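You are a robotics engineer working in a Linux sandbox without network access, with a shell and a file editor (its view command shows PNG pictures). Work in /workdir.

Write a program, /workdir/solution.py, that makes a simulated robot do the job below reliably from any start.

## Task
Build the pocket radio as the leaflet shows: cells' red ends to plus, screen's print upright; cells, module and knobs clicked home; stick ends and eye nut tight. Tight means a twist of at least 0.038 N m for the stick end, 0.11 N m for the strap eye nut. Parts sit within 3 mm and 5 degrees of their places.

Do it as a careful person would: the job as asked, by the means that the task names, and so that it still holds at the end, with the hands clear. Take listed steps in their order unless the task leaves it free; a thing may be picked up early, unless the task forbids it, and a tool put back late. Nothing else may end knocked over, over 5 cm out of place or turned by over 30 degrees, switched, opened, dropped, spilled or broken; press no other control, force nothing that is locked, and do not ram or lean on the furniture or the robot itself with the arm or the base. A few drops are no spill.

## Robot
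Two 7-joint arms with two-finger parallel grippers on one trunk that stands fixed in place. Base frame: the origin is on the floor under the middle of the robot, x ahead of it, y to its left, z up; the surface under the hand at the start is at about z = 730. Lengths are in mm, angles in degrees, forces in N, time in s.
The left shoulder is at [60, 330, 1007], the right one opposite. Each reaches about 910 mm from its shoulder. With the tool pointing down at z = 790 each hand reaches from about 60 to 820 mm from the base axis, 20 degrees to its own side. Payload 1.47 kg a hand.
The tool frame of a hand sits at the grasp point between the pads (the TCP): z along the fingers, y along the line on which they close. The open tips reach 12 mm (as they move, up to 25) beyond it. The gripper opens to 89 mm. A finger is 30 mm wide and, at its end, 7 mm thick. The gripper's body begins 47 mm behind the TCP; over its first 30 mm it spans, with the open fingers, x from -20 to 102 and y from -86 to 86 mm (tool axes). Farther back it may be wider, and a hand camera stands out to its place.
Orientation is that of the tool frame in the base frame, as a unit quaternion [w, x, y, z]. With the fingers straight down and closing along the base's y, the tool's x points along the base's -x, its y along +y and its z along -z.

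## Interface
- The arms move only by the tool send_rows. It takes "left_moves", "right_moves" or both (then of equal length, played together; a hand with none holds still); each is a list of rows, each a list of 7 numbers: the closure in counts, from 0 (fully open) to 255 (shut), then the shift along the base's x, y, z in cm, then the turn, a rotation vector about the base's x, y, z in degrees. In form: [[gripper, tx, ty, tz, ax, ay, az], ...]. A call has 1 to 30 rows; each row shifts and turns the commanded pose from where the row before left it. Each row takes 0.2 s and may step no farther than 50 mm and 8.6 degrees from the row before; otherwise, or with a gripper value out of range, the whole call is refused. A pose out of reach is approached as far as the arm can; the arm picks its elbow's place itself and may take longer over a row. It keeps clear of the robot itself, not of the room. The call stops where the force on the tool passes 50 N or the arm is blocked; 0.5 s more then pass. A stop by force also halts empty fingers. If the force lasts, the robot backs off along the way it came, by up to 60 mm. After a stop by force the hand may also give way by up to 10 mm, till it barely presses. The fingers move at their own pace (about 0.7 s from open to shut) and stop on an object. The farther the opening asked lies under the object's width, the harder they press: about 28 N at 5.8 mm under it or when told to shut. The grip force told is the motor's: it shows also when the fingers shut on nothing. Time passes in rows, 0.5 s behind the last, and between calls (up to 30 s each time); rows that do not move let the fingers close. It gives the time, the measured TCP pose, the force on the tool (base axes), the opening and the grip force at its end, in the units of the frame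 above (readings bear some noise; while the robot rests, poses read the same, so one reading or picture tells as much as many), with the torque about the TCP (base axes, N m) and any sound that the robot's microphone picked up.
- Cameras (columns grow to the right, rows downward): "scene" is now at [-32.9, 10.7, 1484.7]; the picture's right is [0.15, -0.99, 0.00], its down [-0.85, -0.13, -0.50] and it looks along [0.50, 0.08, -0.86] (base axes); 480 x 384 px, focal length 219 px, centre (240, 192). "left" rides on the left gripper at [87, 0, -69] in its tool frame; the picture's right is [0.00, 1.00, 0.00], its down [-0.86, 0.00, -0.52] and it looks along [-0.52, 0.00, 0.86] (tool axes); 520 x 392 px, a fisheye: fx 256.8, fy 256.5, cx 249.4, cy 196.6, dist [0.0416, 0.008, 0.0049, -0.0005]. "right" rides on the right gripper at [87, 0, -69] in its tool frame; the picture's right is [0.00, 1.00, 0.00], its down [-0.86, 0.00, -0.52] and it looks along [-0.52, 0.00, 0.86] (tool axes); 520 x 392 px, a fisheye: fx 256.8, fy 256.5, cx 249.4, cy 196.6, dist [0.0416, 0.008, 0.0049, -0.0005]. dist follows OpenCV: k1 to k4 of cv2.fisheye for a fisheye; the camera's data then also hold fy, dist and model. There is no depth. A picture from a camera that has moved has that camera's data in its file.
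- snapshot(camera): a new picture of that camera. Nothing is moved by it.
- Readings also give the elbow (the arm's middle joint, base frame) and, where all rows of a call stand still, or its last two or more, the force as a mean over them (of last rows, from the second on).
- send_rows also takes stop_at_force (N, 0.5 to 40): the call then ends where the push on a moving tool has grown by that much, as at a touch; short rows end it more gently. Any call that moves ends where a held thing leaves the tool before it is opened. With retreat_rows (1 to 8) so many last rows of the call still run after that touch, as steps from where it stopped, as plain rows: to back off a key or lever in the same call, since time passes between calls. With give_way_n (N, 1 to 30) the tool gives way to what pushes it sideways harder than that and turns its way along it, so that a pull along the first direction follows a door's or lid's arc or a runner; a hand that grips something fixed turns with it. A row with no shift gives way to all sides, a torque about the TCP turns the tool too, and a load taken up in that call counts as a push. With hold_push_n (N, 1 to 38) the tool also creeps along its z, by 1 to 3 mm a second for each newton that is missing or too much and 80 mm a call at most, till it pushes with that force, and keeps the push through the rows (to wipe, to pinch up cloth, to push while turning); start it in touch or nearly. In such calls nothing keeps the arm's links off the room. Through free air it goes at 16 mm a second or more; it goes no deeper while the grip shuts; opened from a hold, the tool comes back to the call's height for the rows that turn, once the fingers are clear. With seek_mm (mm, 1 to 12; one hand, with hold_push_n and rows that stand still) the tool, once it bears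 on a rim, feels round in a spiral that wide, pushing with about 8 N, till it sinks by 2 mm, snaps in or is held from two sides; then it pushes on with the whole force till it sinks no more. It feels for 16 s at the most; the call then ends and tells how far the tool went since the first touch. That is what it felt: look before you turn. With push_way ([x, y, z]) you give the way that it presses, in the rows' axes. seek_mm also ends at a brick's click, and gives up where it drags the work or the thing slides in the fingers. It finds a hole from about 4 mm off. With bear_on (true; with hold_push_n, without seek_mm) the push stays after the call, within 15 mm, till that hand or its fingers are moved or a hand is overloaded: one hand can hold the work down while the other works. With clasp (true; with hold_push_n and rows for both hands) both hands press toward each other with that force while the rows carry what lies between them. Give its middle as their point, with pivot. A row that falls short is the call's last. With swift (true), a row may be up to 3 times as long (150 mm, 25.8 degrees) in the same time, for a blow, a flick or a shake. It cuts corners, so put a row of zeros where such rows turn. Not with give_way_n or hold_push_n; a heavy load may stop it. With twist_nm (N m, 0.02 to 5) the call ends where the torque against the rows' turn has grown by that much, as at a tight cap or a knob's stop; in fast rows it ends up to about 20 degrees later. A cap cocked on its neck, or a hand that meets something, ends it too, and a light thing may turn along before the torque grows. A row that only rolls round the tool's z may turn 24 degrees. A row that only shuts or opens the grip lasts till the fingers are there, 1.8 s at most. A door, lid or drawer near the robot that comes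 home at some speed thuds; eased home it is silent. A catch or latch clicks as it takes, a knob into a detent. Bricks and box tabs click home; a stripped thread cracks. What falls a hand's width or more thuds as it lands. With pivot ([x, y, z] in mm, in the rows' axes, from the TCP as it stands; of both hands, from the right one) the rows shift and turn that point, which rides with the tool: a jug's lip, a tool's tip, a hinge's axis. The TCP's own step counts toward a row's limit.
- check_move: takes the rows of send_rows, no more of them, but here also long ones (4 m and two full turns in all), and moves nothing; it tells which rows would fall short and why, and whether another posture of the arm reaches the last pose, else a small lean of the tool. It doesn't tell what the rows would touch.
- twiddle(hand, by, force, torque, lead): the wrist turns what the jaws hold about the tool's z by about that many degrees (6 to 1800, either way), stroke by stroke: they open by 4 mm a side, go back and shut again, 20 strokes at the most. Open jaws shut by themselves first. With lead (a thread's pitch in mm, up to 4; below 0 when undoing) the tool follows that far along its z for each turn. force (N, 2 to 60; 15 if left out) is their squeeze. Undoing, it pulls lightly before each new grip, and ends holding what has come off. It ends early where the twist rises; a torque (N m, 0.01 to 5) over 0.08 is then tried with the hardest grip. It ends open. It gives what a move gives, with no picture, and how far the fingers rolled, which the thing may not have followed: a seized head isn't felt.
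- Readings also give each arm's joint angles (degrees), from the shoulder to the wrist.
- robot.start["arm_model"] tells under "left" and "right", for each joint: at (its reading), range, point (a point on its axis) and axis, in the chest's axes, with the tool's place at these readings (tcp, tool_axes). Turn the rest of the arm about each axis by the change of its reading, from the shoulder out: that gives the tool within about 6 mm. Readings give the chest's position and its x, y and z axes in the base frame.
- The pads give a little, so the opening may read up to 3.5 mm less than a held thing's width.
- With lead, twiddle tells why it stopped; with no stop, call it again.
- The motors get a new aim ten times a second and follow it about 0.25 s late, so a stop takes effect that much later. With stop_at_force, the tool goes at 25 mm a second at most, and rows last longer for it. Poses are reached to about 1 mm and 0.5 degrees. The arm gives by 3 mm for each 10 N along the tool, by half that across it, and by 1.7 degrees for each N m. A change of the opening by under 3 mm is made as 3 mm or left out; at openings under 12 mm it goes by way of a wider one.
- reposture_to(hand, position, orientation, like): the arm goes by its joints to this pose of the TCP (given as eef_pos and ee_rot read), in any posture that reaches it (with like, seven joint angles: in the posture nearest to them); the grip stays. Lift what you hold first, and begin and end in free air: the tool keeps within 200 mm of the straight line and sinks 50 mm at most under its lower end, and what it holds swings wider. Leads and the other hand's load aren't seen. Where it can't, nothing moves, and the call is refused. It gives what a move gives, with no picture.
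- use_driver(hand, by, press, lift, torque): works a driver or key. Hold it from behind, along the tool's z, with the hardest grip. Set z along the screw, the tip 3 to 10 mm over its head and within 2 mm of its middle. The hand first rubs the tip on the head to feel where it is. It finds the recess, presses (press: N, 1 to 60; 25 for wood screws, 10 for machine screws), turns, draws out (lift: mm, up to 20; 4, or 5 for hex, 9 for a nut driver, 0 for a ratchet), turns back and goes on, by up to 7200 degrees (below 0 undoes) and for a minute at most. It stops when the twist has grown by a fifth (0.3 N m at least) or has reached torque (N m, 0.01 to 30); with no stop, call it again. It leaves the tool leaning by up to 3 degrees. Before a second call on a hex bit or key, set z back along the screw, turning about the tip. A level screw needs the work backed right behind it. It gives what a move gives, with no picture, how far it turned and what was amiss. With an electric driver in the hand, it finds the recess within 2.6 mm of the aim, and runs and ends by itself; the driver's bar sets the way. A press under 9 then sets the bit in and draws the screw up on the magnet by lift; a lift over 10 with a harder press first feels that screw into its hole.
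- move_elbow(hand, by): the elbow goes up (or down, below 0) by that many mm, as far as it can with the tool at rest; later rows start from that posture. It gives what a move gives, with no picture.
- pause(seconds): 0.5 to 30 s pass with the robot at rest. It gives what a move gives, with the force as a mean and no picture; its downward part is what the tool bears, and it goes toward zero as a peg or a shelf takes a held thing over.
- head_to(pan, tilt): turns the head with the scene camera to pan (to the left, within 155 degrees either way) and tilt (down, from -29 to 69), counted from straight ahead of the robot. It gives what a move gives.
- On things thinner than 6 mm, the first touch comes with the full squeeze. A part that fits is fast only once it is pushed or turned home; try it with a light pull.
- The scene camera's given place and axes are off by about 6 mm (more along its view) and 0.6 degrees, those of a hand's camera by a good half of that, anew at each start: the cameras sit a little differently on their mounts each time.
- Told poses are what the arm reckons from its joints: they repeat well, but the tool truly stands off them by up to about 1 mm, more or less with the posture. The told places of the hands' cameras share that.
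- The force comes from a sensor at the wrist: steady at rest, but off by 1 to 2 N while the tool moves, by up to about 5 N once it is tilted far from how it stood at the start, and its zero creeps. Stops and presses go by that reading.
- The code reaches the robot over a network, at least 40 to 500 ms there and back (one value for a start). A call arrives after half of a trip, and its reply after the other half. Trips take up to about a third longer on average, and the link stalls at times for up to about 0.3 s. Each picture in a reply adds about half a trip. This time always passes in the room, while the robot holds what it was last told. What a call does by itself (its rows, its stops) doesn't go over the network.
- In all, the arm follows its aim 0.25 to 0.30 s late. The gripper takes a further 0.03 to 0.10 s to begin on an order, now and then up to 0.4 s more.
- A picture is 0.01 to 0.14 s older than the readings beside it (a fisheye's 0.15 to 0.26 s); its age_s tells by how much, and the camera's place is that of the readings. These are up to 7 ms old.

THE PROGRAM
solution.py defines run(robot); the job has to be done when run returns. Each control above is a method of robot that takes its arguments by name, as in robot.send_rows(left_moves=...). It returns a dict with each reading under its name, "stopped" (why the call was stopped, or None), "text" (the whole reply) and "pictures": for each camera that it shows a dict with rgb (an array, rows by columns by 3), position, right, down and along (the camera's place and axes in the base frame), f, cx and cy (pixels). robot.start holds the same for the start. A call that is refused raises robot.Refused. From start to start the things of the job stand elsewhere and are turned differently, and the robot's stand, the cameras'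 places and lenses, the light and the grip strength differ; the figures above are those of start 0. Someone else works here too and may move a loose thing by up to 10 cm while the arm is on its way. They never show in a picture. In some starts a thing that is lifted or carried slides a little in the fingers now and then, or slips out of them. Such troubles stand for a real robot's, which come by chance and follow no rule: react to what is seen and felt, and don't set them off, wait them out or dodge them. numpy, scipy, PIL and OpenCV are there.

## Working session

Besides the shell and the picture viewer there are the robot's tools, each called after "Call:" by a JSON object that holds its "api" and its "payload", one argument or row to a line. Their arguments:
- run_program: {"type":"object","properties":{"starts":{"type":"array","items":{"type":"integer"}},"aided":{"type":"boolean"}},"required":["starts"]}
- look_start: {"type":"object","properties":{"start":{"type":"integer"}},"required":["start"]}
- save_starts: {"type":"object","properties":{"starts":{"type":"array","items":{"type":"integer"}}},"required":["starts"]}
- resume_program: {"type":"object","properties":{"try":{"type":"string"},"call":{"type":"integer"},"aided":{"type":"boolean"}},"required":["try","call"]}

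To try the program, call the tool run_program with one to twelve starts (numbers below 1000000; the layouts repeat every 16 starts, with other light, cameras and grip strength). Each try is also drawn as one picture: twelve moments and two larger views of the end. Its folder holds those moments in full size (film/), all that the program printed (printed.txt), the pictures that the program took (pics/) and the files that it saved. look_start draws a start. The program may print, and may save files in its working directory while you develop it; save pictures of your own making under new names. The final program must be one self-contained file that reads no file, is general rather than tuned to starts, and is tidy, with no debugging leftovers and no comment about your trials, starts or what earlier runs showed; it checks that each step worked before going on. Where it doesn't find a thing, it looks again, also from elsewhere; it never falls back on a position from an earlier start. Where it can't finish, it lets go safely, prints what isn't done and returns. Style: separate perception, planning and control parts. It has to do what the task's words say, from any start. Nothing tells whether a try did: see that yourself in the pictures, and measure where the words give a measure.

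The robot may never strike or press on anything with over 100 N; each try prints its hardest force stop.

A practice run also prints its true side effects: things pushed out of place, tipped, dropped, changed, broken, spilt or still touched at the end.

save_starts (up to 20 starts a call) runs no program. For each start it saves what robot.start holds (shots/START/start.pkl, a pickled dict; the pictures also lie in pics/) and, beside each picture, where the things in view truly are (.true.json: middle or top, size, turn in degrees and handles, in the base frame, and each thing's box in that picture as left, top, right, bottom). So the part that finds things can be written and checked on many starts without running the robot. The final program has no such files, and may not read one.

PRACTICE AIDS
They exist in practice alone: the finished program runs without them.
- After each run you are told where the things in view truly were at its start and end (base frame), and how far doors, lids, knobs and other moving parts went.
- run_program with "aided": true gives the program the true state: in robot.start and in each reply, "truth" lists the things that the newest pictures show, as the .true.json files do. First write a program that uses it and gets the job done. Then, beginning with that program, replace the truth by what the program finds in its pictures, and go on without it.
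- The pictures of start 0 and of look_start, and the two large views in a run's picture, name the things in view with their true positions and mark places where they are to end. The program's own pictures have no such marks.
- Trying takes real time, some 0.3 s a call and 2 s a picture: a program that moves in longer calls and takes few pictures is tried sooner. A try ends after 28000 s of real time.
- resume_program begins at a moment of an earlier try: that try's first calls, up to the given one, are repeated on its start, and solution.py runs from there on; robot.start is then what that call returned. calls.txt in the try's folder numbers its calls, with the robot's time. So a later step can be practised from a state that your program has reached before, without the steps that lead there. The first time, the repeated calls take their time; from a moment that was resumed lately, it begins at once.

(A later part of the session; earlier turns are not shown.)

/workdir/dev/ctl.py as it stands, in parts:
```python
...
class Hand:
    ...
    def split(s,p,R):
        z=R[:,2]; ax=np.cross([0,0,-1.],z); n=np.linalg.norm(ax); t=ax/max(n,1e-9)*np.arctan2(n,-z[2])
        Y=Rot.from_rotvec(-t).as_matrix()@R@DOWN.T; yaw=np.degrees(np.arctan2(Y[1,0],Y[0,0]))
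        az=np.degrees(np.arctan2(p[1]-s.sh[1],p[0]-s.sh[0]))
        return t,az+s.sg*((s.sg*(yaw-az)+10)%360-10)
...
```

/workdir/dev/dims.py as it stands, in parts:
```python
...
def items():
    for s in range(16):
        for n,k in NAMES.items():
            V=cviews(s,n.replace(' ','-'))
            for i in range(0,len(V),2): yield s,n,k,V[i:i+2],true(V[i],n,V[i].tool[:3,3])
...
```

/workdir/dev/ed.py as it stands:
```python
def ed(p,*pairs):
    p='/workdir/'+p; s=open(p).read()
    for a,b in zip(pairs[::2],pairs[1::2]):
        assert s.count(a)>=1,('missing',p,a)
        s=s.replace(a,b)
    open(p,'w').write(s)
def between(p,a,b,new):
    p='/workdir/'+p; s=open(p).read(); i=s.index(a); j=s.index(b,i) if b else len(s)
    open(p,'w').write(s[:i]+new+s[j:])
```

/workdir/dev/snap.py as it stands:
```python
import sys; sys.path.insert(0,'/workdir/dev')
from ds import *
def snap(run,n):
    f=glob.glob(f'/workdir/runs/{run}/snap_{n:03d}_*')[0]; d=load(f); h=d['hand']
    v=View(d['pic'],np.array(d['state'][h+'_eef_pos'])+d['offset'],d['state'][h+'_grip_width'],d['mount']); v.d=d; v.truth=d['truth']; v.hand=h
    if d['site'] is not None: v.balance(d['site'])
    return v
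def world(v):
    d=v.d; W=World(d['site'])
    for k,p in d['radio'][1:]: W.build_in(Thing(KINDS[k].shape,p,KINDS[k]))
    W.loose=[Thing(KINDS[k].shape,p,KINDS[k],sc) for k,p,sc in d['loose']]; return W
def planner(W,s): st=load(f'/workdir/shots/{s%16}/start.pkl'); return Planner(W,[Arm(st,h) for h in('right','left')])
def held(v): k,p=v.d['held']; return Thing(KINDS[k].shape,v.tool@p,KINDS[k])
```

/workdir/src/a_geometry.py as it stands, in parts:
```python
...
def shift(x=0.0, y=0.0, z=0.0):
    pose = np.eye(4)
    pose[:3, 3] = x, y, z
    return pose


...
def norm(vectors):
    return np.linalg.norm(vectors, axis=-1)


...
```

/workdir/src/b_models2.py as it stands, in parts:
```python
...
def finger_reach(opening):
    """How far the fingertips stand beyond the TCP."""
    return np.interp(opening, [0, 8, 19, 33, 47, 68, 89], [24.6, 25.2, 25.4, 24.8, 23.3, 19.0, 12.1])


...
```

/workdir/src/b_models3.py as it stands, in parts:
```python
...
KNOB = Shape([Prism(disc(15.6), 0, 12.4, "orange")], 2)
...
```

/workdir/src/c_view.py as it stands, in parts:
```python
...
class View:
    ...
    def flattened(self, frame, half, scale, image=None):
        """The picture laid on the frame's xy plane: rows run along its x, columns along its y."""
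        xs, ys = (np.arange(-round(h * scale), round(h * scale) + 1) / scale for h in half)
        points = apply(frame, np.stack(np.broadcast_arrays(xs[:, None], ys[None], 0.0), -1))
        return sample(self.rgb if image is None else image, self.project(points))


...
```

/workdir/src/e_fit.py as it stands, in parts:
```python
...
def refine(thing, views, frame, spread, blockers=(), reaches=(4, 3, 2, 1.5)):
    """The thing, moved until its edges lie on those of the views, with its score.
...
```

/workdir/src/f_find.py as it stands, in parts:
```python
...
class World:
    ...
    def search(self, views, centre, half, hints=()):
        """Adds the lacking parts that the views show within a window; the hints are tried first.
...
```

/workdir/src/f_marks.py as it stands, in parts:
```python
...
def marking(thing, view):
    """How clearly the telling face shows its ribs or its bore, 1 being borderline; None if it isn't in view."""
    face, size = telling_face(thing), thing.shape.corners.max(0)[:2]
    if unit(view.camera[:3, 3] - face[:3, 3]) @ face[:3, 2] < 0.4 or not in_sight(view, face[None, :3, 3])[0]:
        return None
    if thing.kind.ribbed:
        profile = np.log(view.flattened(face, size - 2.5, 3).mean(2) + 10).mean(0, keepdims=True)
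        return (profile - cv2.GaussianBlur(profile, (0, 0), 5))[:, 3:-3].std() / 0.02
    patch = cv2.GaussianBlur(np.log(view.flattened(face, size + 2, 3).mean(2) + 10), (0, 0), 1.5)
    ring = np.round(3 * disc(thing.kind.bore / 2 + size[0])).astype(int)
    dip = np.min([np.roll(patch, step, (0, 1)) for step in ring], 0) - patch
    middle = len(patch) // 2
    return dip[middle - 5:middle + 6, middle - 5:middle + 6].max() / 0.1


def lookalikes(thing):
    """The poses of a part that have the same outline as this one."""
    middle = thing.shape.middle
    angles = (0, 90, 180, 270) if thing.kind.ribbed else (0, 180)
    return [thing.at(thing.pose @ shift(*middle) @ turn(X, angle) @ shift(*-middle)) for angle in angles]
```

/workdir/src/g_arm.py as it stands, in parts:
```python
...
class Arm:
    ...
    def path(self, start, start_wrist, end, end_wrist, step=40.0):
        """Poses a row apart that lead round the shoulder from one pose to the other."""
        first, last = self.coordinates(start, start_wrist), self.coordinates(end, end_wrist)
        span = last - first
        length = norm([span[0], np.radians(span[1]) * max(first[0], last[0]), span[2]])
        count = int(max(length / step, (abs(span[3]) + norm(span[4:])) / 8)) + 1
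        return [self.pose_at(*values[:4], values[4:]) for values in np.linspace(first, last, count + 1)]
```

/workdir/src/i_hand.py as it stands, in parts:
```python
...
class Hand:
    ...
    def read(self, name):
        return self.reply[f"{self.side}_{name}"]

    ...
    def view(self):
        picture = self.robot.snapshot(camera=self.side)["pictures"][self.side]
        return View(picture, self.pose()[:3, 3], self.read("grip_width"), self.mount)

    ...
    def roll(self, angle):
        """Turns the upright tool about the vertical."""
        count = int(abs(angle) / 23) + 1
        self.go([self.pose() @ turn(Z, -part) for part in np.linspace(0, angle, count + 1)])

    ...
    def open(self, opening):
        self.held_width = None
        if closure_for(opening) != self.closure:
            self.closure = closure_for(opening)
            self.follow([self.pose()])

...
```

View /workdir/pics/tmp.png

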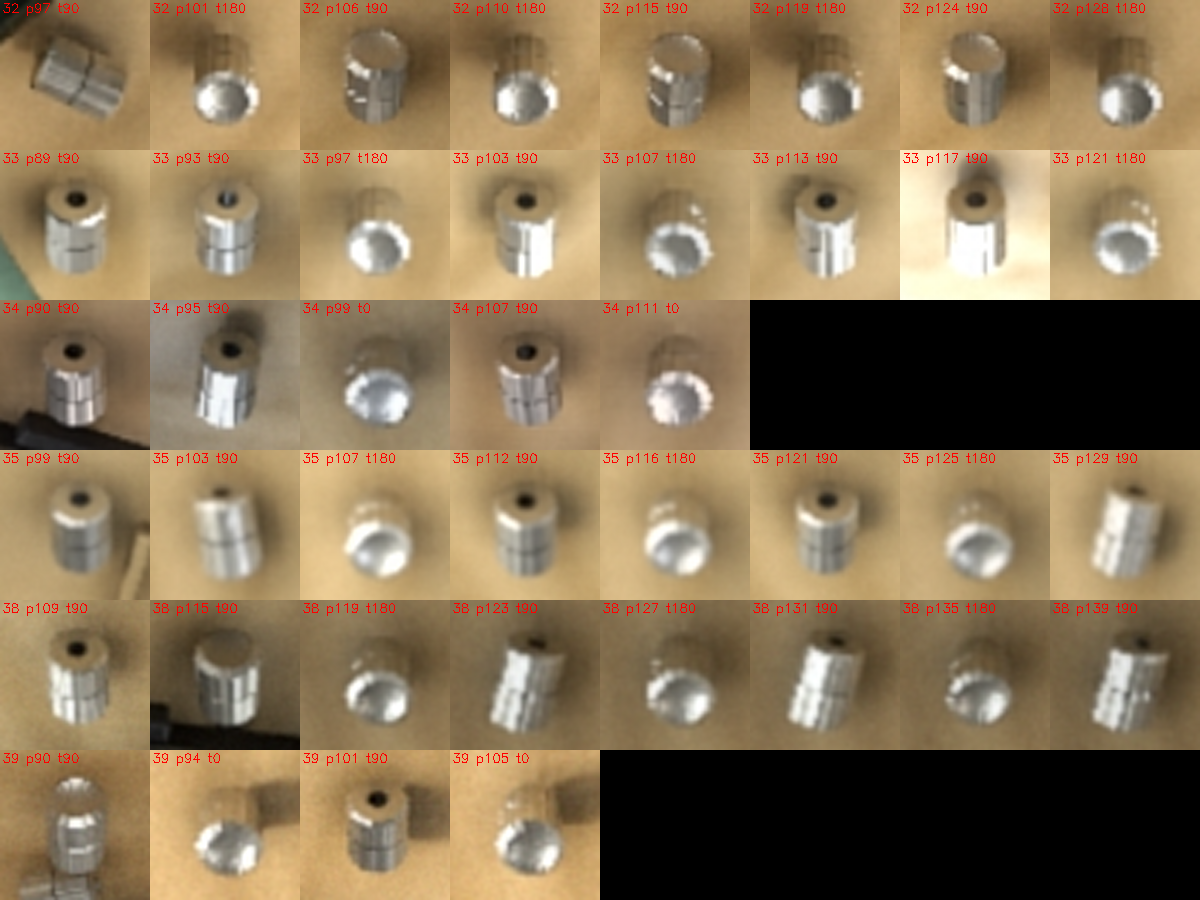

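```bash
cd /workdir && python - <<'E'
import sys; sys.path.insert(0,'dev')
from ed import *
ed('src/f_marks.py','''    patch = cv2.GaussianBlur(np.log(view.flattened(face, size + 2, 3).mean(2) + 10), (0, 0), 1.5)
''','''    patch = cv2.GaussianBlur(view.flattened(face, size + 2, 3, view.tints)[..., 2], (0, 0), 1.0)
''','''    dip = np.min([np.roll(patch, step, (0, 1)) for step in ring], 0) - patch
''','''    dip = np.min([np.roll(patch, step, (0, 1)) for step in ring], 0, initial=-0.1) - patch
''')
E
cat > dev/test_bore.py <<'E'
import sys; sys.path.insert(0,'/workdir/dev')
from snap import *
import re
for run in sorted(glob.glob('/workdir/runs/'+sys.argv[1]+'*')):
    run=os.path.basename(run); L=open(f'/workdir/runs/{run}/log.txt').read().split('\n'); out=[]
    for l in L:
        m=re.search(r'(STICK END|KNOB) p(\d+) [a-z ]* \[(.*?)\] y(\S+) t(\S+)',l)
        if not m: continue
        n=int(m[2]); c=np.array(m[3].split(),float)
        try: nx=snap(run,n+1)
        except: continue
        ts=[t for t in world(nx).loose if norm(t.middle-c)<1]
        if not ts: continue
        t=ts[0]; r=[]
        for o in lookalikes(t):
            ms=[marking(o,snap(run,k)) for k in (n-2,n-1,n)]
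            r.append('/'.join('%.1f'%x for x in ms if x is not None))
        out.append(f'{m[1][0]}{m[5]}:{r[0]}|{r[1]}')
    print(run[-2:],'  '.join(out))
E
OMP_NUM_THREADS=1 python dev/test_bore.py 015
```

```text
32 K0:|-0.0/-0.3/-0.1  K0:|-1.4/0.2  S90:7.1|-0.4  S180:-2.3/-1.0/1.7|  S90:4.6|-0.1  S180:-2.9/-0.6/1.3|  S90:5.9|0.0  S180:-3.0/-2.7/1.2|  S90:7.1|0.3  S180:-3.0/-1.2/1.5|  S90:5.2|0.1  S180:-2.1/-1.4/1.2|  S90:3.3|0.1  S180:-2.5/-0.4/1.7|  S90:4.9|-0.0  S180:-2.7/-1.2/1.4|
33 K0:|0.4/-1.7/-0.0  K0:|-0.8/-0.2  S90:11.0|-0.2  S90:4.2|-0.2/0.7  S180:-2.8/-0.3/1.4|  S90:9.0|0.0  S180:-4.0/-0.0/1.2|  S90:8.1|0.5  S90:4.8|  S180:-2.1/0.5/1.4|  S90:5.4|-0.0  S180:-3.8/-0.5/1.3|  S90:14.3|0.3  S180:-3.5/0.4/1.1|  S90:9.9|-0.1  S90:2.0|-0.1
34 K0:|-0.0/-1.2/-1.0  K0:|-0.2/-2.4/-0.1  S90:13.3|0.3  S90:9.8|  S0:|-4.0/-2.8/-1.5  S90:9.5|0.4  S0:|-5.3/-3.7/0.4
35 K0:|-1.0/-0.8/-0.1  K0:|-1.3/-0.4  S90:8.0|  S90:3.9|  S180:-3.9/-0.4/1.4|  S90:0.4/11.1|  S180:-4.0/-0.5/0.9|  S90:0.3/7.8|  S180:-3.8/-1.0/1.1|  S90:3.4|  S180:-4.7/-1.2/1.2|  S90:4.0|  S180:-4.4/-0.1/1.5|  S90:0.6/9.2|  S180:-4.2/-1.0/1.4|  S90:3.4|
36 
37 
38 K0:|0.2/-2.0/-0.2  K0:|-1.9/0.2  K0:|0.2/-1.9/0.2  K0:|-4.6/-1.9/0.0  S90:13.2|  S90:0.0|-0.7  S180:-4.3/-3.3/1.0|  S90:5.1|  S180:-1.2/-4.0/-0.4|  S90:4.9|  S180:-3.1/-4.0/-0.0|  S90:4.1|  S180:-5.7/-3.5/0.3|  S90:5.3|  S0:|-4.1/-3.4/-0.5  S90:9.2|0.4  S180:-1.8/-2.1/0.9|  S90:4.7|-0.2  S180:-2.7/-1.6/1.4|  S90:3.8|-0.2  S180:-2.8/-2.0/1.0|  S90:4.9|-0.1  S180:-2.0/-2.1/1.4|  S90:-0.0/5.5|-0.3  S0:|-3.3/-1.9/0.2
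39 K0:|-0.4/-0.7/-0.3  K0:|0.2/-0.5/-0.4  S90:2.9|-0.4  S0:|-3.8/-1.3/0.0  S90:12.9|  S0:|-3.3/-0.6/0.1
```

```bash
cd /workdir && n=$(grep -n "EYE NUT" runs/015_start35/log.txt | head -1 | cut -d: -f1); tail -n +$n runs/015_start35/log.txt | cut -c1-185 | sed 's/stopped in row [0-9]* ([a-z]* hand)//' | head -62; for s in 32 33 34 35 38 39; do echo == $s; grep twid runs/015_start$s/log.txt | cut -c1-150; done
```

```text
468 #305 EYE NUT p64 eye nut [484.7 321.6 738.9] y160 t84 sc0.77 | err [ 0.7 -0.4  0.9] y70.0 t89
479 #310     hover p65 [ 1.  -0.2 -0. ] eye nut [485.7 321.4 738.9] y159 t84 sc0.57 | err [ 1.7 -0.6  0.9] y70.0 t89
487 #316       align [0.1 0.4 0.4] [-0.   0.1  0.2]
488 #317     took left moves open +14 w 15.9 off [-1.3  1.4 -0.2] [ -0.  12.   5. 150.  35.   5. 130.]
501 #321      check_hold p66 d [-1.   0.1  0. ] [0.  3.7 0. ] eye nut [484.  255.  773.4] y-37 t4 sc0.59 | err [ 1.   0.  -2.6] y-169.0 t1
504 #322       send 3 at [486.8, 271.2, 764.1] F [-0.1, 0.9, 1.7] T [0.03, -0.08, 0.02] w 15.9   : TOUCH
514 #331 EYE NUT p68 eye nut [482.9 254.4 752.9] y-174 t0 sc0.79 | err [-0.1  0.4 -0.1] y-169.0 t0
522 #336     hover p69 [ 0.3 -0.1 -0. ] eye nut [483.2 254.3 752.9] y-173 t0 sc0.70 | err [ 0.2  0.3 -0.1] y-169.0 t0
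528 #339     took left builds open +14 w 16.8 off [-0.1  0.2 -0.9] [  8.  14.   2. 138.  -2.  28.  18.]
532 #342      check_hold p70 d [-0.2  0.4  0.1] [ 0.1  3.1 -0. ] eye nut [501.7 -25.3 814.2] y150 t3 sc0.77 | err [-0.3 -0.3 -0.8] y155.0 t1
532 #342      track p70 d [ 0.9 -0.4  0. ] [-0.   0.  -0.1] face shell [493.6 -25.  768. ] y-0 t0 sc0.93 | err [ 0.6 -0.   0. ] y-90.0 t0
537 #346       align [ 0.6  0.8 -0.1] [ 0.1  0.  -0. ]
538 #347       send 3 at [503.6, -25.5, 823.8] F [-0.1, 0.6, -0.2] T [-0.14, 0.03, -0.01] w 16.8   : TOUCH
538 #347       height 8.0 [0.1 0.6]
543 #348       send 3 at [502.9, -25.9, 820.4] F [-3.1, 1.4, 2.8] T [-0.09, 0.13, -0.01] w 16.8   
543 #348       height 4.6 [-0.6  0.3]
543 #349      check_hold p71 d [ 0.2 -0.   0.2] [ 0.1 -8.1  0. ] eye nut [503.2 -25.5 803.2] y150 t8 sc0.80 | err [ 0.2 -1.5 -0.8] y155.0 t0
544 #351      check_hold p72 d [-0.7 -0.   0.4] [ 0.1 -2.   0. ] eye nut [503.7 -24.6 812.5] y150 t10 sc0.75 | err [ 0.7 -0.6 -1.5] y155.0 t1
544 #351      track p72 d [-1.4 -1.4  0. ] [-0.  0. -0.] face shell [492.2 -26.4 768. ] y-0 t0 sc0.75 | err [-0.8 -1.4 -3. ] y-89.0 t3
549 #355       align [ 0.6 -0.5  1.2] [-0.1 -0.2  0.2]
550 #356       send 3 at [499.9, -26.6, 827.6] F [0.0, 0.5, 0.5] T [-0.09, 0.03, -0.02] w 16.8   : TOUCH
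550 #356       height 11.3 [ 1.6 -1.3]
555 #357       send 3 at [500.7, -26.4, 827.2] F [-0.5, 1.1, 2.5] T [-0.08, 0.02, -0.02] w 16.8   
555 #357       height 10.9 [ 2.4 -1. ]
560 #358       send 8 4 at [500.1, -25.3, 819.1] F [0.8, 0.3, 0.8] T [-0.05, 0.02, -0.01] w 15.9   : it sank and bears again, or is held from two sides; the 
562 #359       send 1.5 at [500.0, -25.3, 819.1] F [-0.1, 0.9, 2.6] T [-0.04, 0.03, -0.01] w 15.9   
562 #360      check_hold p73 d [-2.3 -0.  -0. ] [ 0.  -6.1  0. ] eye nut [501.5 -25.6 801.4] y150 t6 sc0.65 | err [-0.5 -0.6 -2.6] y173.0 t0
612 #361       twid 0.16 at [499.4, -24.5, 819.6] F [0.1, 0.3, -0.3] T [-0.05, 0.0, -0.01] w 25.2  900.0 
671 #362       twid 0.16 at [499.3, -24.4, 825.2] F [0.5, 0.1, 0.5] T [-0.14, 0.08, -0.01] w 3.6  740.0 the grip shut on nothing
671 #362 !!! the part couldn't be turned (the grip shut on nothing)
683 #371 EYE NUT p75 eye nut [502.  -24.8 798.9] y132 t0 sc0.72 | err [-0.   0.2 -1.1] y-50.0 t0
688 #374     hover p76 [0.1 0.7 0. ] eye nut [502.1 -24.  798.9] y134 t0 sc0.74 | err [ 0.1  1.  -1.1] y-50.0 t0
693 #377     took left builds open +14 w 16.5 off [-0.8 -0.2  0.2] [ 46.  29.  -9. 104.   6.  47. -72.]
697 #380      check_hold p77 d [-0.3 -0.   0.5] [-0.  -1.1 -0. ] eye nut [501.6 -26.1 816. ] y150 t1 sc0.68 | err [ 0.6  0.9 -2. ] y-32.0 t1
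697 #380      track p77 d [ 0.1 -0.  -0. ] [ 0.   0.  -0.2] face shell [492.2 -26.5 768. ] y-0 t0 sc0.48 | err [ -0.8   3.5 -17. ] y-75.0 t1
703 #385       send 3 at [501.1, -26.5, 822.0] F [0.2, 1.0, -2.3] T [-0.13, 0.04, -0.01] w 16.5   : TOUCH
703 #385       height 6.8 [0.5 0.4]
708 #386       send 3 at [501.8, -26.7, 822.1] F [0.0, 0.8, -0.3] T [-0.09, 0.1, -0.01] w 16.5   
708 #386       height 6.9 [1.2 0.2]
724 #387       send 8 4 at [508.1, -21.2, 818.0] F [-2.0, -1.4, 3.5] T [-0.11, -0.01, 0.0] w 15.9   
726 #388       send 1.5 at [508.9, -19.4, 818.4] F [-0.1, 0.5, -4.2] T [-0.05, 0.01, 0.02] w 15.9   
726 #389      check_hold p78 d [-0.8  0.1  0.7] [ 0.  -2.4  0. ] eye nut [509.5 -18.5 801.4] y150 t2 sc0.63 | err [ 0.5  1.5 -2.6] y-23.0 t3
727 #391      check_hold p79 d [-0.2 -0.1  0.6] [-0.  -4.1 -0. ] eye nut [510.1 -18.4 814.6] y150 t7 sc0.69 | err [ 0.1  1.6 -3.4] y-23.0 t3
727 #391      track p79 d [0.9 1.3 0. ] [-0.  -0.  -0.3] face shell [493.1 -25.1 768. ] y-0 t0 sc0.41 | err [ -9.9   0.9 -18. ] y-57.0 t3
734 #397       send 3 at [501.1, -25.4, 818.2] F [0.0, 1.0, -2.5] T [-0.1, -0.06, -0.01] w 15.9   : TOUCH
734 #397       height 1.8 [ 0.5 -0.3]
778 #398       twid 0.16 at [502.4, -24.1, 819.9] F [0.3, 0.5, -0.2] T [-0.08, 0.04, -0.01] w 25.2  510.0 the twist at the wrist rose to the torque asked for
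790 #399       twid 0.16 at [502.4, -24.2, 819.8] F [0.3, 0.4, 0.0] T [-0.06, 0.04, 0.0] w 25.2  1.0 the twist at the wrist rose to the torque asked for
800 #408      track p81 d [ 0.2  0.1 -0. ] [ 0.   0.  -0.3] face shell [492.4 -26.3 768. ] y-0 t0 sc0.44 | err [-2.6  2.7 -4. ] y-65.0 t3
800 #408      confirm p81 d [-0.2 -0.9 -2.2] [ 3.3 -3.6  4.3] eye nut [502.5 -25.2 796.6] y166 t5 sc0.62 | err [-0.5 -0.2 -6.4] y173.0 t3
807 #414      mark -0.27 [ 0. -0.  1.]
807 #414      mark -0.06 [ 0. -0.  1.]
807 #414 LEFT KNOB p83 knob [315.8 123.  747.2] y1 t0 sc0.78 | err [ 0.8 -0.   0.2] y-49.0 t0
814 #419     hover p84 [0.1 0.5 0. ] knob [315.9 123.4 747.2] y1 t0 sc0.75 | err [0.9 0.4 0.2] y-49.0 t0
820 #423     took left builds open +14 w 15.9 off [-0.1  0.5  0. ] [  40.   -1.   -1.  158.    0.   23. -140.]
824 #426      check_hold p85 d [0.3 0.1 0.1] [ 0.  -0.3 -0. ] knob [480.2  17.6 799.2] y30 t1 sc0.57 | err [ 0.2 -0.4 -0.8] y-24.0 t0
824 #426      track p85 d [-0.7 -0.6 -0. ] [-0.   0.   0.1] face shell [491.5 -27.1 768. ] y-0 t0 sc0.44 | err [-3.5  1.9 -4. ] y-65.0 t3
829 #430       align [-0.9  0.4 -0.7] [-0.1  0.3 -0. ]
832 #432       send 3 at [480.7, 17.3, 804.7] F [0.5, 0.6, 0.2] T [-0.09, 0.07, 0.0] w 15.6   : TOUCH
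832 #432       height -0.2 [0.6 0.4]
834 #433       send 24 at [483.9, 16.2, 802.6] F [-4.5, 6.1, 23.4] T [-0.05, 0.17, -0.02] w 15.6   
835 #434       send 1.5 at [480.8, 17.2, 803.0] F [1.7, 0.4, 2.5] T [-0.09, 0.03, 0.0] w 15.6   
== 32
668 #384       twid 0.16 at [450.6, 24.3, 818.6] F [0.4, 0.6, 0.5] T [-0.1, 0.06, 0.0] w 25.2  900.0 
727 #385       twid 0.16 at [451.2, 24.6, 818.2] F [0.3, 0.5, 0.4] T [-0.09, 0.05, 0.0] w 25.2  900.0 
762 #386       twid 0.16 at [450.9, 24.9, 817.9] F [0.8, 0.1, 0.4] T [-0.03, 0.12, 0.01] w 25.2  376.0 the twist at the wrist rose to the torque asked
773 #387       twid 0.16 at [450.7, 24.9, 817.5] F [0.4, 0.2, 0.4] T [-0.05, 0.05, 0.0] w 25.2  1.0 the twist at the wrist rose to the torque asked fo
== 33
647 #363       twid 0.16 at [500.8, 24.2, 819.5] F [-0.1, 0.0, -0.2] T [0.02, -0.02, 0.0] w 26.0  900.0 
704 #364       twid 0.16 at [500.5, 24.5, 818.7] F [0.0, 0.2, -0.1] T [-0.02, 0.0, 0.0] w 25.2  900.0 
739 #365       twid 0.16 at [500.7, 24.6, 818.2] F [-0.3, -0.1, 0.0] T [0.02, -0.03, 0.01] w 25.2  403.0 the twist at the wrist rose to the torque ask
750 #366       twid 0.16 at [500.7, 24.5, 818.0] F [-0.3, 0.0, 0.2] T [0.01, -0.03, 0.0] w 25.2  2.0 the twist at the wrist rose to the torque asked f
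== 34
663 #353       twid 0.16 at [452.1, -24.1, 817.2] F [0.0, -0.5, 0.5] T [0.06, 0.0, 0.01] w 25.2  900.0 
720 #354       twid 0.16 at [453.4, -23.4, 815.6] F [0.7, -0.7, 0.1] T [0.09, 0.12, 0.0] w 25.2  900.0 
754 #355       twid 0.16 at [452.6, -24.2, 814.4] F [0.6, -0.3, -0.1] T [0.03, 0.11, 0.0] w 25.2  330.0 the twist at the wrist rose to the torque aske
764 #356       twid 0.16 at [452.5, -24.2, 814.5] F [0.3, -0.3, -0.1] T [0.03, 0.06, 0.0] w 25.2  1.0 the twist at the wrist rose to the torque asked 
1082 #520       twid 0.06 at [472.3, 18.7, 816.9] F [-0.9, -1.2, 0.2] T [0.2, -0.16, -0.01] w 19.2  900.0 
1126 #521       twid 0.06 at [471.3, 17.9, 817.4] F [-0.9, -1.5, 0.3] T [0.23, -0.16, 0.01] w 19.2  527.0 the twist at the wrist rose to the torque as
1137 #522       twid 0.06 at [471.1, 18.2, 818.5] F [-0.8, -1.3, 0.3] T [0.2, -0.15, -0.01] w 19.2  1.0 the twist at the wrist rose to the torque aske
1301 #587       twid 0.06 at [472.9, -68.0, 817.6] F [0.1, -0.4, -0.1] T [0.04, 0.02, 0.01] w 19.2  900.0 
1344 #588       twid 0.06 at [472.5, -67.1, 818.7] F [-0.5, -0.3, 0.1] T [0.03, -0.07, 0.0] w 19.2  530.0 the twist at the wrist rose to the torque as
1355 #589       twid 0.06 at [471.5, -66.9, 819.2] F [-0.4, 0.1, 0.1] T [-0.02, -0.05, 0.01] w 19.2  2.0 the twist at the wrist rose to the torque ask
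== 35
612 #361       twid 0.16 at [499.4, -24.5, 819.6] F [0.1, 0.3, -0.3] T [-0.05, 0.0, -0.01] w 25.2  900.0 
671 #362       twid 0.16 at [499.3, -24.4, 825.2] F [0.5, 0.1, 0.5] T [-0.14, 0.08, -0.01] w 3.6  740.0 the grip shut on nothing
778 #398       twid 0.16 at [502.4, -24.1, 819.9] F [0.3, 0.5, -0.2] T [-0.08, 0.04, -0.01] w 25.2  510.0 the twist at the wrist rose to the torque as
790 #399       twid 0.16 at [502.4, -24.2, 819.8] F [0.3, 0.4, 0.0] T [-0.06, 0.04, 0.0] w 25.2  1.0 the twist at the wrist rose to the torque asked f
== 38
835 #416       twid 0.16 at [500.8, -24.8, 819.9] F [0.4, -0.3, 0.8] T [0.04, 0.06, 0.02] w 25.2  900.0 
894 #417       twid 0.16 at [500.7, -25.2, 818.3] F [0.5, -0.7, 0.6] T [0.07, 0.08, 0.03] w 25.2  900.0 
929 #418       twid 0.16 at [499.5, -25.0, 819.9] F [0.2, -0.8, 0.7] T [0.1, 0.03, 0.02] w 24.8  364.0 the twist at the wrist rose to the torque asked
941 #419       twid 0.16 at [499.1, -25.4, 820.5] F [0.4, -0.7, 0.7] T [0.09, 0.06, 0.03] w 24.1  1.0 the twist at the wrist rose to the torque asked 
1705 #793       twid 0.06 at [522.2, 18.9, 819.1] F [-0.2, -0.8, 1.3] T [0.1, -0.02, 0.04] w 19.0  900.0 
1750 #794       twid 0.06 at [521.0, 18.6, 820.8] F [-0.1, -0.9, 1.2] T [0.1, -0.02, 0.06] w 19.0  517.0 the twist at the wrist rose to the torque ask
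1761 #795       twid 0.06 at [521.0, 18.9, 821.1] F [0.1, -0.8, 1.1] T [0.09, 0.01, 0.04] w 19.0  2.0 the twist at the wrist rose to the torque asked 
2317 #1061       twid 0.06 at [522.3, -68.9, 818.2] F [0.4, 0.6, 0.0] T [-0.09, 0.04, 0.02] w 19.0  900.0 
2361 #1062       twid 0.06 at [523.6, -69.5, 818.4] F [0.3, 0.5, -0.4] T [-0.09, 0.02, 0.02] w 19.0  534.0 the twist at the wrist rose to the torque a
2372 #1063       twid 0.06 at [523.9, -70.0, 818.6] F [-0.1, 0.2, 0.0] T [-0.03, -0.05, 0.02] w 19.0  1.0 the twist at the wrist rose to the torque as
== 39
722 #378       twid 0.16 at [551.1, -25.4, 817.4] F [0.1, 0.3, -0.7] T [-0.05, 0.02, -0.01] w 25.1  900.0 
781 #379       twid 0.16 at [551.4, -26.5, 815.4] F [-0.2, 0.3, -0.8] T [-0.06, -0.03, -0.01] w 25.1  900.0 
816 #380       twid 0.16 at [551.2, -25.4, 814.8] F [0.0, 0.8, -0.5] T [-0.13, 0.0, -0.01] w 25.1  388.0 the twist at the wrist rose to the torque ask
828 #381       twid 0.16 at [551.4, -25.5, 814.8] F [-0.1, 0.2, -0.7] T [-0.03, -0.01, -0.01] w 25.1  1.0 the twist at the wrist rose to the torque as
1099 #519       twid 0.06 at [573.6, 22.2, 817.2] F [0.3, -1.3, -0.5] T [0.19, 0.03, -0.01] w 19.2  900.0 
1144 #520       twid 0.06 at [573.3, 21.8, 817.1] F [0.4, -1.2, -0.6] T [0.18, 0.05, -0.02] w 19.5  502.0 the twist at the wrist rose to the torque as
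1156 #521       twid 0.06 at [573.2, 21.7, 817.5] F [0.6, -1.2, -0.1] T [0.19, 0.08, -0.02] w 19.2  1.0 the twist at the wrist rose to the torque aske
1311 #585       twid 0.06 at [572.4, -67.3, 816.9] F [-0.1, -1.1, -0.7] T [0.16, -0.03, -0.01] w 19.2  900.0 
1357 #586       twid 0.06 at [570.9, -68.0, 816.4] F [0.0, -1.3, -1.0] T [0.2, -0.02, -0.01] w 19.2  508.0 the twist at the wrist rose to the torque a
1368 #587       twid 0.06 at [570.8, -68.5, 816.5] F [0.0, -1.2, -1.1] T [0.17, -0.01, 0.0] w 19.2  2.0 the twist at the wrist rose to the torque aske
```

```bash
cd /workdir && cat > dev/heights.py <<'E'
import sys,re,glob,collections
tab=collections.defaultdict(list)
for f in sorted(glob.glob('/workdir/runs/'+sys.argv[1]+'*/log.txt')):
    s=f.split('start')[1].split('/')[0]; cur=None; seq=[]
    for l in open(f):
        m=re.search(r'#\d+ ([A-Z ]+) p\d',l)
        if m:
            if seq: tab[cur].append(s+':'+''.join(seq))
            cur=m[1].replace('LEFT ','').replace('RIGHT ',''); seq=[]
        m=re.search(r'height (\S+)',l)
        if m: seq.append(' %.1f'%float(m[1]))
        if 'send 8 4' in l: seq.append(' seek')
        if 'snap' in l: seq.append('*')
        if '!!!' in l: seq.append(' !'+l.split('!!! ')[1].split()[2])
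    if seq: tab[cur].append(s+':'+''.join(seq))
for k,v in tab.items(): print(k,'  '.join(x for x in v if not x.startswith(tuple(sys.argv[2:]) or 'x'))[:1200])
E
python dev/heights.py 015 36; cat > dev/test_hold.py <<'E'
import sys; sys.path.insert(0,'/workdir/dev')
from snap import *
import collections
TN={'cell':'lithium cell','face shell':'radio face shell','knob':'trim knob','eye nut':'strap eye nut'}
tab=collections.defaultdict(list)
for run in sorted(glob.glob('/workdir/runs/'+sys.argv[1]+'*')):
    prev=''
    for f in sorted(glob.glob(run+'/snap_*')):
        n=int(os.path.basename(f)[5:8])
        if 'take' in prev and 'aim' in f:
            v=snap(os.path.basename(run),n); t=held(v); w=v.d['state'][v.hand+'_grip_width']
            T=[u for u in v.truth if u['name']==TN.get(t.kind.name,t.kind.name)]
            c=min((np.array(u['centre']) for u in T),key=lambda c:norm(c-t.middle))
            fit=refine(t,[v],v.tool@shift(z=finger_reach(w)),(3,0.3,1,0.2,3,0.2),reaches=(8,5,3,2,1.5))
            R=v.tool[:3,:3].T
            tab[t.kind.name].append((run[-2:],n,R@(t.middle-c),R@(fit.middle-c)))
        prev=f
for k,rows in tab.items():
    a=np.array([r[2] for r in rows]); b=np.array([r[3] for r in rows])
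    print(k,len(a),'prior',a.mean(0),a.std(0),'fit',b.mean(0),b.std(0),' big:',[(r[0],r[1],r[2].round(1).tolist(),r[3].round(1).tolist()) for r in rows if norm(r[2]-np.median(a,0))>1.6])
E
OMP_NUM_THREADS=1 python dev/test_hold.py 015
```

```text
CELL 32: 6.4*  32: 13.1 7.4*  33: 12.8 7.7*  33: 7.0*  34: 12.8 7.6*  34: 13.2 7.7*  35: 6.6*  35: 6.6*  37: !slipped  37: 13.2 7.6*  37: 6.4*  38: 6.1*  38: 13.7 10.1 14.0 13.9 7.9*  39: 7.4*  39: 6.8*
LINK MODULE 32: !is  32: 0.1*  33: 1.1*  34: 0.2*  35: 0.2*  37: 0.6*  38: !didn't  38: 0.1*  39: 0.6*
SCREEN BOARD 32: 0.4  33: 0.5  34: 5.6 0.6  35: 0.3  37: !slipped  37: 0.9  38: 0.6  39: 0.9
THROTTLE GIMBAL 32: -0.5  33: 0.0  34: -0.0  35: 0.3  37: 5.9 3.5 0.1  38: 0.5  39: 0.6
PITCH GIMBAL 32: -0.1  33: 4.5 -0.1  34: 0.1  35: 4.6 0.1  37: !slipped  37: !closed  37: !closed  37: !closed  37: !closed  37: !closed !isn't !isn't  37: !closed  37: !closed  37: !closed !isn't  37: !closed !isn't !gimbal  38: -0.1  39: 0.5
FACE SHELL 32: !slipped  32: -0.0  33: 0.3  34: -0.2  35: 0.5  38: 0.2  39: -0.2
EYE NUT 32: 4.7  33: 5.0  34: !slipped  34: 4.6  35: 8.0 4.6 11.3 10.9 seek !couldn't  35: 6.8 6.9 seek 1.8  38: 4.6  39: 4.1
KNOB 32: -0.1*  32: 7.1 7.0 seek 6.4 6.2 seek*  33: 0.5*  33: 0.1*  34: 0.3*  34: -0.4*  35: -0.2 -1.7  35: 9.2 0.4 -0.9  38: 0.0*  38: !lies  38: -0.1*  39: -0.0*  39: 0.1*
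STICK END 32: !stick  33: !slipped  33: !slipped  33: !slipped  33: !slipped  33: !stick  34: 7.5 2.2  34: 1.6  35: !stick  38: 6.2 1.9  38: 1.7  39: 2.2  39: 2.8
```

```bash
cd /workdir && ls runs/015_start39 | sed -n 28,44p; ls runs/015_start39 | grep -v snap_; du -sh runs; df -h /workdir | tail -1; grep -B7 -A3 "slipped" runs/015_start33/log.txt | cut -c1-170 | head -50
```

```text
snap_022_left_view.pkl
snap_023_left_view.pkl
snap_024_left_view.pkl
snap_025_left_view.pkl
snap_026_left_view.pkl
snap_027_left_view.pkl
snap_028_left_view.pkl
snap_029_left_view.pkl
snap_030_left_view.pkl
snap_031_left_view.pkl
snap_032_left_view.pkl
snap_033_left_view.pkl
snap_034_left_view.pkl
snap_035_left_view.pkl
snap_036_left_view.pkl
snap_037_left_view.pkl
snap_038_right_view.pkl
calls.txt
film
film.png
log.txt
pics
printed.txt
solution.py
1.9G	runs
/dev/vda        252G  3.4G   78G   5% /
876 #459      mark -0.35 [-0.3 -0.9  0. ]
883 #463      mark 11.86 [ 0.3  0.9 -0. ]
883 #463 LEFT STICK END p89 stick end [ 328.8 -155.4  747.2] y-107 t90 sc0.72 | err [-0.2 -0.4  0.2] y-18.0 t90
892 #468     hover p90 [ 0.1  0.3 -0. ] stick end [ 328.9 -155.2  747.2] y-109 t90 sc0.69 | err [-0.1 -0.2  0.2] y-18.0 t90
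899 #473       align [ 0.3 -0.6  0.2] [ 0.2 -0.1 -0. ]
900 #474     took right moves open +14 w 12.5 off [-0.2 -0.5 -0.1] [ 54.  -6. -20. 167.  45.  10.  97.]
906 #476       send at [337.5, -165.4, 858.5] F [-0.1, -0.1, 0.3] T [0.0, -0.04, 0.01] w 0.0 thud  stopped in row 15 (right hand): the held thing left the tool; the comma
906 #476 !!! the part slipped out of the fingers
925 #488      mark 5.08 [ 0.8 -0.6 -0. ]
925 #488 LEFT STICK END p93 stick end [ 351.6 -164.7  747.2] y144 t90 sc0.61 | err [0.6 0.3 0.2] y-128.0 t90
933 #493     hover p94 [-1.  -0.1 -0. ] stick end [ 350.5 -164.8  747.2] y147 t90 sc0.55 | err [-0.5  0.2  0.2] y-128.0 t90
--
1085 #580       send 3 at [402.4, -159.8, 766.6] F [-0.2, -0.1, 0.7] T [0.02, -0.06, -0.02] w 12.5   stopped in row 11 (right hand): TOUCH
1103 #593      mark 0.41 [ 0.5 -0.9  0. ]
1110 #597      mark 8.64 [-0.5  0.9 -0. ]
1110 #597 LEFT STICK END p113 stick end [ 393.8 -144.5  747.2] y-59 t90 sc0.70 | err [ 0.8 -0.5  0.2] y-149.0 t90
1119 #602     hover p114 [-0.2  0.2 -0. ] stick end [ 393.6 -144.2  747.2] y-58 t90 sc0.73 | err [ 0.6 -0.2  0.2] y-149.0 t90
1126 #607     took right moves open +14 w 12.5 off [-0.6 -0.1 -0.2] [ 22.   9.   0. 144.  29.  33.  56.]
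1132 #609       send at [392.0, -158.7, 857.3] F [0.0, 0.2, 0.3] T [-0.02, -0.06, 0.01] w 0.0   stopped in row 21 (right hand): the held thing left the tool; the commande
1132 #609 !!! the part slipped out of the fingers
1150 #622      mark 5.16 [-1.  -0.2 -0. ]
1150 #622 LEFT STICK END p117 stick end [ 344.  -149.   747.2] y12 t90 sc0.62 | err [ 0.  -0.   0.2] y-77.0 t90
1159 #627     hover p118 [-0.8 -0.3 -0. ] stick end [ 343.2 -149.3  747.2] y12 t90 sc0.82 | err [-0.8 -0.3  0.2] y-77.0 t90
--
1264 #690      mark -0.41 [0. 0. 1.]
1264 #690      mark 1.34 [0. 0. 1.]
1264 #690 LEFT STICK END p130 stick end [ 379.3 -189.8  749.7] y-5 t180 sc0.59 | err [ 0.3  0.2 -0.3] y-3.0 t0
1274 #695     hover p131 [-0.  -0.5 -0. ] stick end [ 379.3 -190.3  749.7] y-5 t180 sc0.52 | err [ 0.3 -0.3 -0.3] y-3.0 t0
1281 #700       align [-0.6 -0.2  0.1] [-0.2  0.  -0.1]
1283 #701     took right moves open +14 w 12.5 off [ 0.4  0.1 -0.3] [ 29.   1. -10. 156.  39.  23.  72.]
1290 #703       send at [384.9, -186.1, 858.5] F [-0.4, 0.6, 0.2] T [-0.04, -0.09, -0.01] w 0.0   stopped in row 25 (right hand): the held thing left the tool; the comman
1290 #703 !!! the part slipped out of the fingers
1316 #721      mark 15.78 [ 0.3 -1.  -0. ]
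1316 #721 LEFT STICK END p136 stick end [371.  -98.7 747.3] y106 t90 sc0.72 | err [ 0.  -0.7  0.3] y17.0 t90
1324 #726     hover p137 [-0.4 -0.6 -0. ] stick end [370.7 -99.3 747.3] y106 t90 sc0.67 | err [-0.3 -1.3  0.3] y17.0 t90
--
1384 #760       send 3 at [388.7, -144.5, 770.1] F [0.0, 0.1, 0.1] T [0.02, -0.08, 0.0] w 12.5   stopped in row 9 (right hand): TOUCH
1401 #773      mark -0.10 [ 0.6 -0.8  0. ]
1408 #777      mark 10.56 [-0.6  0.8 -0. ]
1408 #777 LEFT STICK END p146 stick end [ 378.9 -129.6  747.3] y-55 t90 sc0.69 | err [-0.1 -0.6  0.3] y-146.0 t90
1417 #782     hover p147 [ 0.   0.4 -0. ] stick end [ 378.9 -129.2  747.3] y-55 t90 sc0.73 | err [-0.1 -0.2  0.3] y-146.0 t90
1421 #784     took right moves open +14 w 12.5 off [-0.4 -0.9 -0.2] [ 29.   8.  -4. 145.  29.  33.  55.]
1424 #786       send at [386.5, -139.6, 857.0] F [0.0, 0.3, -0.1] T [-0.02, -0.04, 0.0] w 0.0   stopped in row 3 (right hand): the held thing left the tool; the commanded
1424 #786 !!! the part slipped out of the fingers
1442 #798      mark -0.11 [ 0.6 -0.8  0. ]
1442 #798      mark 2.57 [-0.6  0.8 -0. ]
1442 #798 LEFT STICK END p150 stick end [ 375.4 -124.2  747.3] y-57 t90 sc0.74 | err [ 0.4 -0.2  0.3] y-147.0 t90
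```

```bash
cd /workdir && grep -B9 -A16 "!!! the arm" runs/015_start38/log.txt | cut -c1-200; grep -B4 -A12 "!!! the part lies" runs/015_start38/log.txt | cut -c1-170; grep -B3 "!!! the part slipped" runs/015_start3[24]/log.txt | cut -c1-170
```

```text
249 #138      track p35 d [ 1.4  0.1 -0. ] [-0.   0.  -0.2] shell [493.8 -24.3 767.7] y-0 t0 sc0.82
249 #138      confirm p35 d [-0.  -0.   0.3] [ 0.2 -0.1 -0.3] cell [451.5 -61.6 755.3] y-1 t0 sc0.87 | err [0.5 0.4 0.3] y-90.0 t8
275 #150      mark 0.18 [ 1.   0.2 -0. ]
282 #154      mark 0.25 [ 0.2 -1.  -0. ]
292 #158      mark 3.20 [-1.  -0.2 -0. ]
292 #158 LINK MODULE p40 link module [ 280.3 -121.2  746.6] y-167 t90 sc0.63 | err [ 1.3  0.8 -0.4] y103.0 t90
296 #161     hover p41 [1.1 0.8 0. ] link module [ 281.4 -120.5  746.6] y-166 t90 sc0.71 | err [ 2.4  1.5 -0.4] y103.0 t90
303 #163       send 4 at [271.7, -122.3, 757.1] F [-4.5, -3.9, 19.3] T [-0.42, 0.36, -0.13] w 38.4   stopped in row 18 (right hand): TOUCH
305 #164       send at [273.0, -116.3, 756.1] F [-7.2, -5.4, 24.9] T [-0.55, 0.68, -0.06] w 35.7   stopped in row 1 (right hand): the force on the tool passed its limit at 53 N (the readings are from 
305 #164 !!! the arm didn't get all the way (stopped in row 1 (right hand): the force on the tool passed its limit at 53 N (the readings are from after the stop); the commanded pose is now the measure
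326 #174      mark 0.18 [ 1.   0.2 -0. ]
333 #178      mark 0.22 [ 0.2 -1.  -0. ]
343 #182      mark 3.09 [-1.  -0.2  0. ]
343 #182 LINK MODULE p46 link module [ 279.9 -119.3  746.6] y-169 t90 sc0.62 | err [ 0.9 -0.3 -0.4] y101.0 t90
347 #185     hover p47 [1.4 0.7 0. ] link module [ 281.3 -118.6  746.6] y-167 t90 sc0.71 | err [ 2.3  0.4 -0.4] y101.0 t90
356 #188       send at [272.5, -119.8, 757.0] F [0.1, 0.5, 3.6] T [-0.08, 0.14, -0.02] w 38.8   stopped in row 2 (right hand): the force on the tool passed its limit at 50 N (the readings are from aft
360 #191       align [ 0.5 -0.3  0.4] [-0.1 -0.4 -0.3]
362 #192     took right moves open +14 w 24.1 off [-2.   0.   0.1] [ -5.  -6.  44. 169. -55.   4. -97.]
370 #195      check_hold p48 d [-0.1 -0.  -0.5] [-0.   1.3  0. ] link module [ 363.  -104.1  776.7] y129 t5 sc0.78 | err [ 0.  -0.1 -3.3] y38.0 t6
373 #196       send 3 at [369.2, -112.9, 770.4] F [-3.0, -1.3, 3.8] T [-0.36, -0.49, -0.44] w 24.1   stopped in row 9 (right hand): TOUCH
386 #205      mark 6.27 [-0.  0.  1.]
386 #205      mark 5.38 [-0.  0.  1.]
386 #205 LINK MODULE p50 link module [ 364.5 -105.6  753.3] y129 t0 sc0.69 | err [-0.5  0.4 -0.7] y40.0 t0
398 #210     hover p51 [-0.3 -0.  -0. ] link module [ 364.2 -105.6  753.3] y129 t0 sc0.85 | err [-0.8  0.4 -0.7] y40.0 t0
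405 #214     took right builds open +14 w 24.1 off [ 0.4 -0.  -0.2] [ 34.   5.   3. 148.  -1.  27. -92.]
411 #217      check_hold p52 d [-0.9  0.   0.9] [-0.  -0.4  0.1] link module [530.4 -24.7 773.3] y180 t0 sc0.65 | err [ 0.4  0.3 -1.7] y90.0 t0
1013 #465      confirm p94 d [-0.4  0.3 -0.3] [0.4 1.  0.4] knob [480.1  18.6 782.9] y0 t1 sc0.87 | err [ 0.1 -0.4 -0.1] y34.0 t0
1027 #473      mark -0.16 [ 0. -0.  1.]
1027 #473      mark 0.02 [ 0. -0.  1.]
1027 #473 RIGHT KNOB p96 knob [ 459.6 -187.4  747.2] y-4 t0 sc0.87 | err [ 0.6 -0.4  0.2] y169.0 t0
1027 #473 !!! the part lies where it can't be gripped
1039 #480      mark -0.24 [ 0. -0.  1.]
1039 #480      mark 0.05 [ 0. -0.  1.]
1039 #480 RIGHT KNOB p98 knob [ 459.6 -187.3  747.2] y-1 t0 sc0.87 | err [ 0.6 -0.3  0.2] y169.0 t0
1044 #483     hover p99 [-0.4 -0.1 -0. ] knob [ 459.3 -187.5  747.2] y-0 t0 sc0.87 | err [ 0.3 -0.5  0.2] y169.0 t0
1052 #487     took right moves open +14 w 15.6 off [ 0.  -0.4  0.3] [ 20.  13.  -1. 139.   0.  28. -71.]
1057 #490      check_hold p100 d [-0.8  0.1  1. ] [ 0.   5.1 -0. ] knob [ 527.5 -196.1  768.3] y-1 t5 sc0.59 | err [ 0.5 -1.1 -1.7] y168.0 t1
1061 #491       send 3 at [528.3, -194.8, 767.7] F [0.5, -0.1, 0.1] T [0.01, 0.07, 0.01] w 15.6   stopped in row 12 (right hand): TOUCH
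1074 #500      mark -0.24 [ 0. -0.  1.]
1074 #500      mark -0.15 [ 0. -0.  1.]
1074 #500 RIGHT KNOB p102 knob [ 528.6 -194.9  747.2] y-0 t0 sc0.91 | err [0.6 0.1 0.2] y168.0 t0
1079 #503     hover p103 [-0.3  0.1 -0. ] knob [ 528.3 -194.8  747.2] y-1 t0 sc0.88 | err [0.3 0.2 0.2] y168.0 t0
1084 #505     took right builds open +14 w 15.6 off [-0.3  0.1 -0.2] [ 22.  22.  -6. 125.   5.  33. -78.]
runs/015_start32/log.txt-469 #294     hover p64 [-0.1  0.2  0. ] face shell [437.9 327.4 760. ] y165 t0 sc0.92 | err [-0.1  0.4  0. ] y75.0 t0
runs/015_start32/log.txt-474 #297     took left builds open +14 w 46.1 off [ 0.3  0.1 -0.1] [ -3.  -2.   3. 153.  -0.  29.  74.]
runs/015_start32/log.txt-479 #299       send at [470.2, 195.7, 858.2] F [0.3, 0.7, 0.5] T [-0.11, 0.05, 0.0] w 0.0   stopped in row 13 (left hand): the held thing left th
runs/015_start32/log.txt:479 #299 !!! the part slipped out of the fingers
--
runs/015_start34/log.txt-556 #317     hover p67 [0.  0.2 0. ] eye nut [ 440.5 -263.4  749.2] y121 t90 sc0.71 | err [0.5 0.6 0.2] y-145.0 t89
runs/015_start34/log.txt-562 #320     took right moves open +14 w 25.2 off [-0.2  0.2 -0. ] [  6.   8.   3. 147.  -1.  25. -17.]
runs/015_start34/log.txt-566 #322       send at [477.1, -269.3, 792.4] F [0.0, -0.7, -0.1] T [0.09, 0.01, 0.01] w 0.0   stopped in row 7 (right hand): the held thing left
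runs/015_start34/log.txt:566 #322 !!! the part slipped out of the fingers
```

```bash
cd /workdir && sed -i "s/if 'take' in prev and 'aim' in f:/d=load(f); first=d['held'] is not None and not was and d['state'][d['hand']+'_eef_pos'][2]>785; was=d['held'] is not None\n        if first:/; s/    prev=''/    was=False/" dev/test_hold.py && OMP_NUM_THREADS=1 python dev/test_hold.py 015
```

```text
cell 18 prior [ 0.51  0.1  -0.29] [1.04 0.52 1.7 ] fit [ 0.69  0.13 -0.72] [1.45 0.6  1.3 ]  big: [('32', 29, [1.8, -0.1, 0.7], [0.1, -0.0, -0.0]), ('36', 58, [3.9, 0.1, -7.2], [5.8, 0.0, -5.4])]
link module 8 prior [-0.29  0.05  0.92] [1.07 0.32 0.31] fit [-1.05 -0.    1.79] [0.9  0.31 0.43]  big: [('38', 48, [-2.8, -0.0, 1.5], [-3.1, -0.0, 1.1])]
screen board 7 prior [-0.44  0.13 -0.76] [0.38 0.51 1.56] fit [-0.03  0.04  0.01] [0.48 0.55 0.36]  big: [('33', 42, [0.0, -0.6, -2.5], [0.4, -0.7, -0.2]), ('37', 48, [-0.6, 0.2, -3.6], [0.6, 0.3, 0.1])]
throttle gimbal 7 prior [-0.32 -0.22 -0.62] [0.41 0.21 2.14] fit [-0.55 -0.27  0.31] [0.33 0.24 0.68]  big: [('37', 54, [-0.1, -0.4, -5.8], [-0.7, -0.2, -1.2])]
pitch gimbal 6 prior [-0.34 -0.02  0.29] [0.37 0.27 0.21] fit [-0.47 -0.18  0.38] [0.34 0.25 0.29]  big: []
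face shell 6 prior [ 0.08  0.57 -0.56] [0.44 1.31 1.65] fit [0.13 0.04 0.18] [0.42 0.35 0.46]  big: [('33', 61, [-0.4, -1.1, -0.2], [-0.6, 0.3, 0.1]), ('35', 60, [0.2, -1.4, -4.1], [0.5, 0.3, -0.3])]
eye nut 13 prior [-0.41 -0.22  0.64] [1.18 0.44 0.78] fit [-1.24 -0.28  0.71] [0.96 0.53 0.74]  big: [('32', 74, [2.7, 0.6, -0.4], [0.0, 0.6, -0.3]), ('39', 65, [-1.1, 0.1, 2.9], [-1.8, 0.3, 2.5]), ('39', 69, [-2.4, -0.7, 0.7], [-3.1, -1.1, 0.9])]
knob 13 prior [-0.16 -0.09  0.53] [0.52 0.39 0.47] fit [-1.29 -0.16  1.37] [0.43 0.46 0.43]  big: []
stick end 68 prior [-0.1  -0.03  0.18] [0.68 0.43 0.59] fit [-1.49 -0.12  0.84] [0.53 0.45 0.64]  big: [('32', 103, [1.4, -0.4, -0.2], [-1.0, -0.7, 0.8]), ('32', 144, [1.3, 0.9, 0.4], [-0.7, 0.7, 1.0]), ('33', 95, [0.5, 0.5, -1.3], [-1.0, 0.4, -0.7]), ('38', 141, [1.2, 0.4, -0.7], [-1.4, 0.5, -0.8]), ('38', 198, [-1.3, -0.4, 1.5], [-2.3, -0.3, 2.2])]
```

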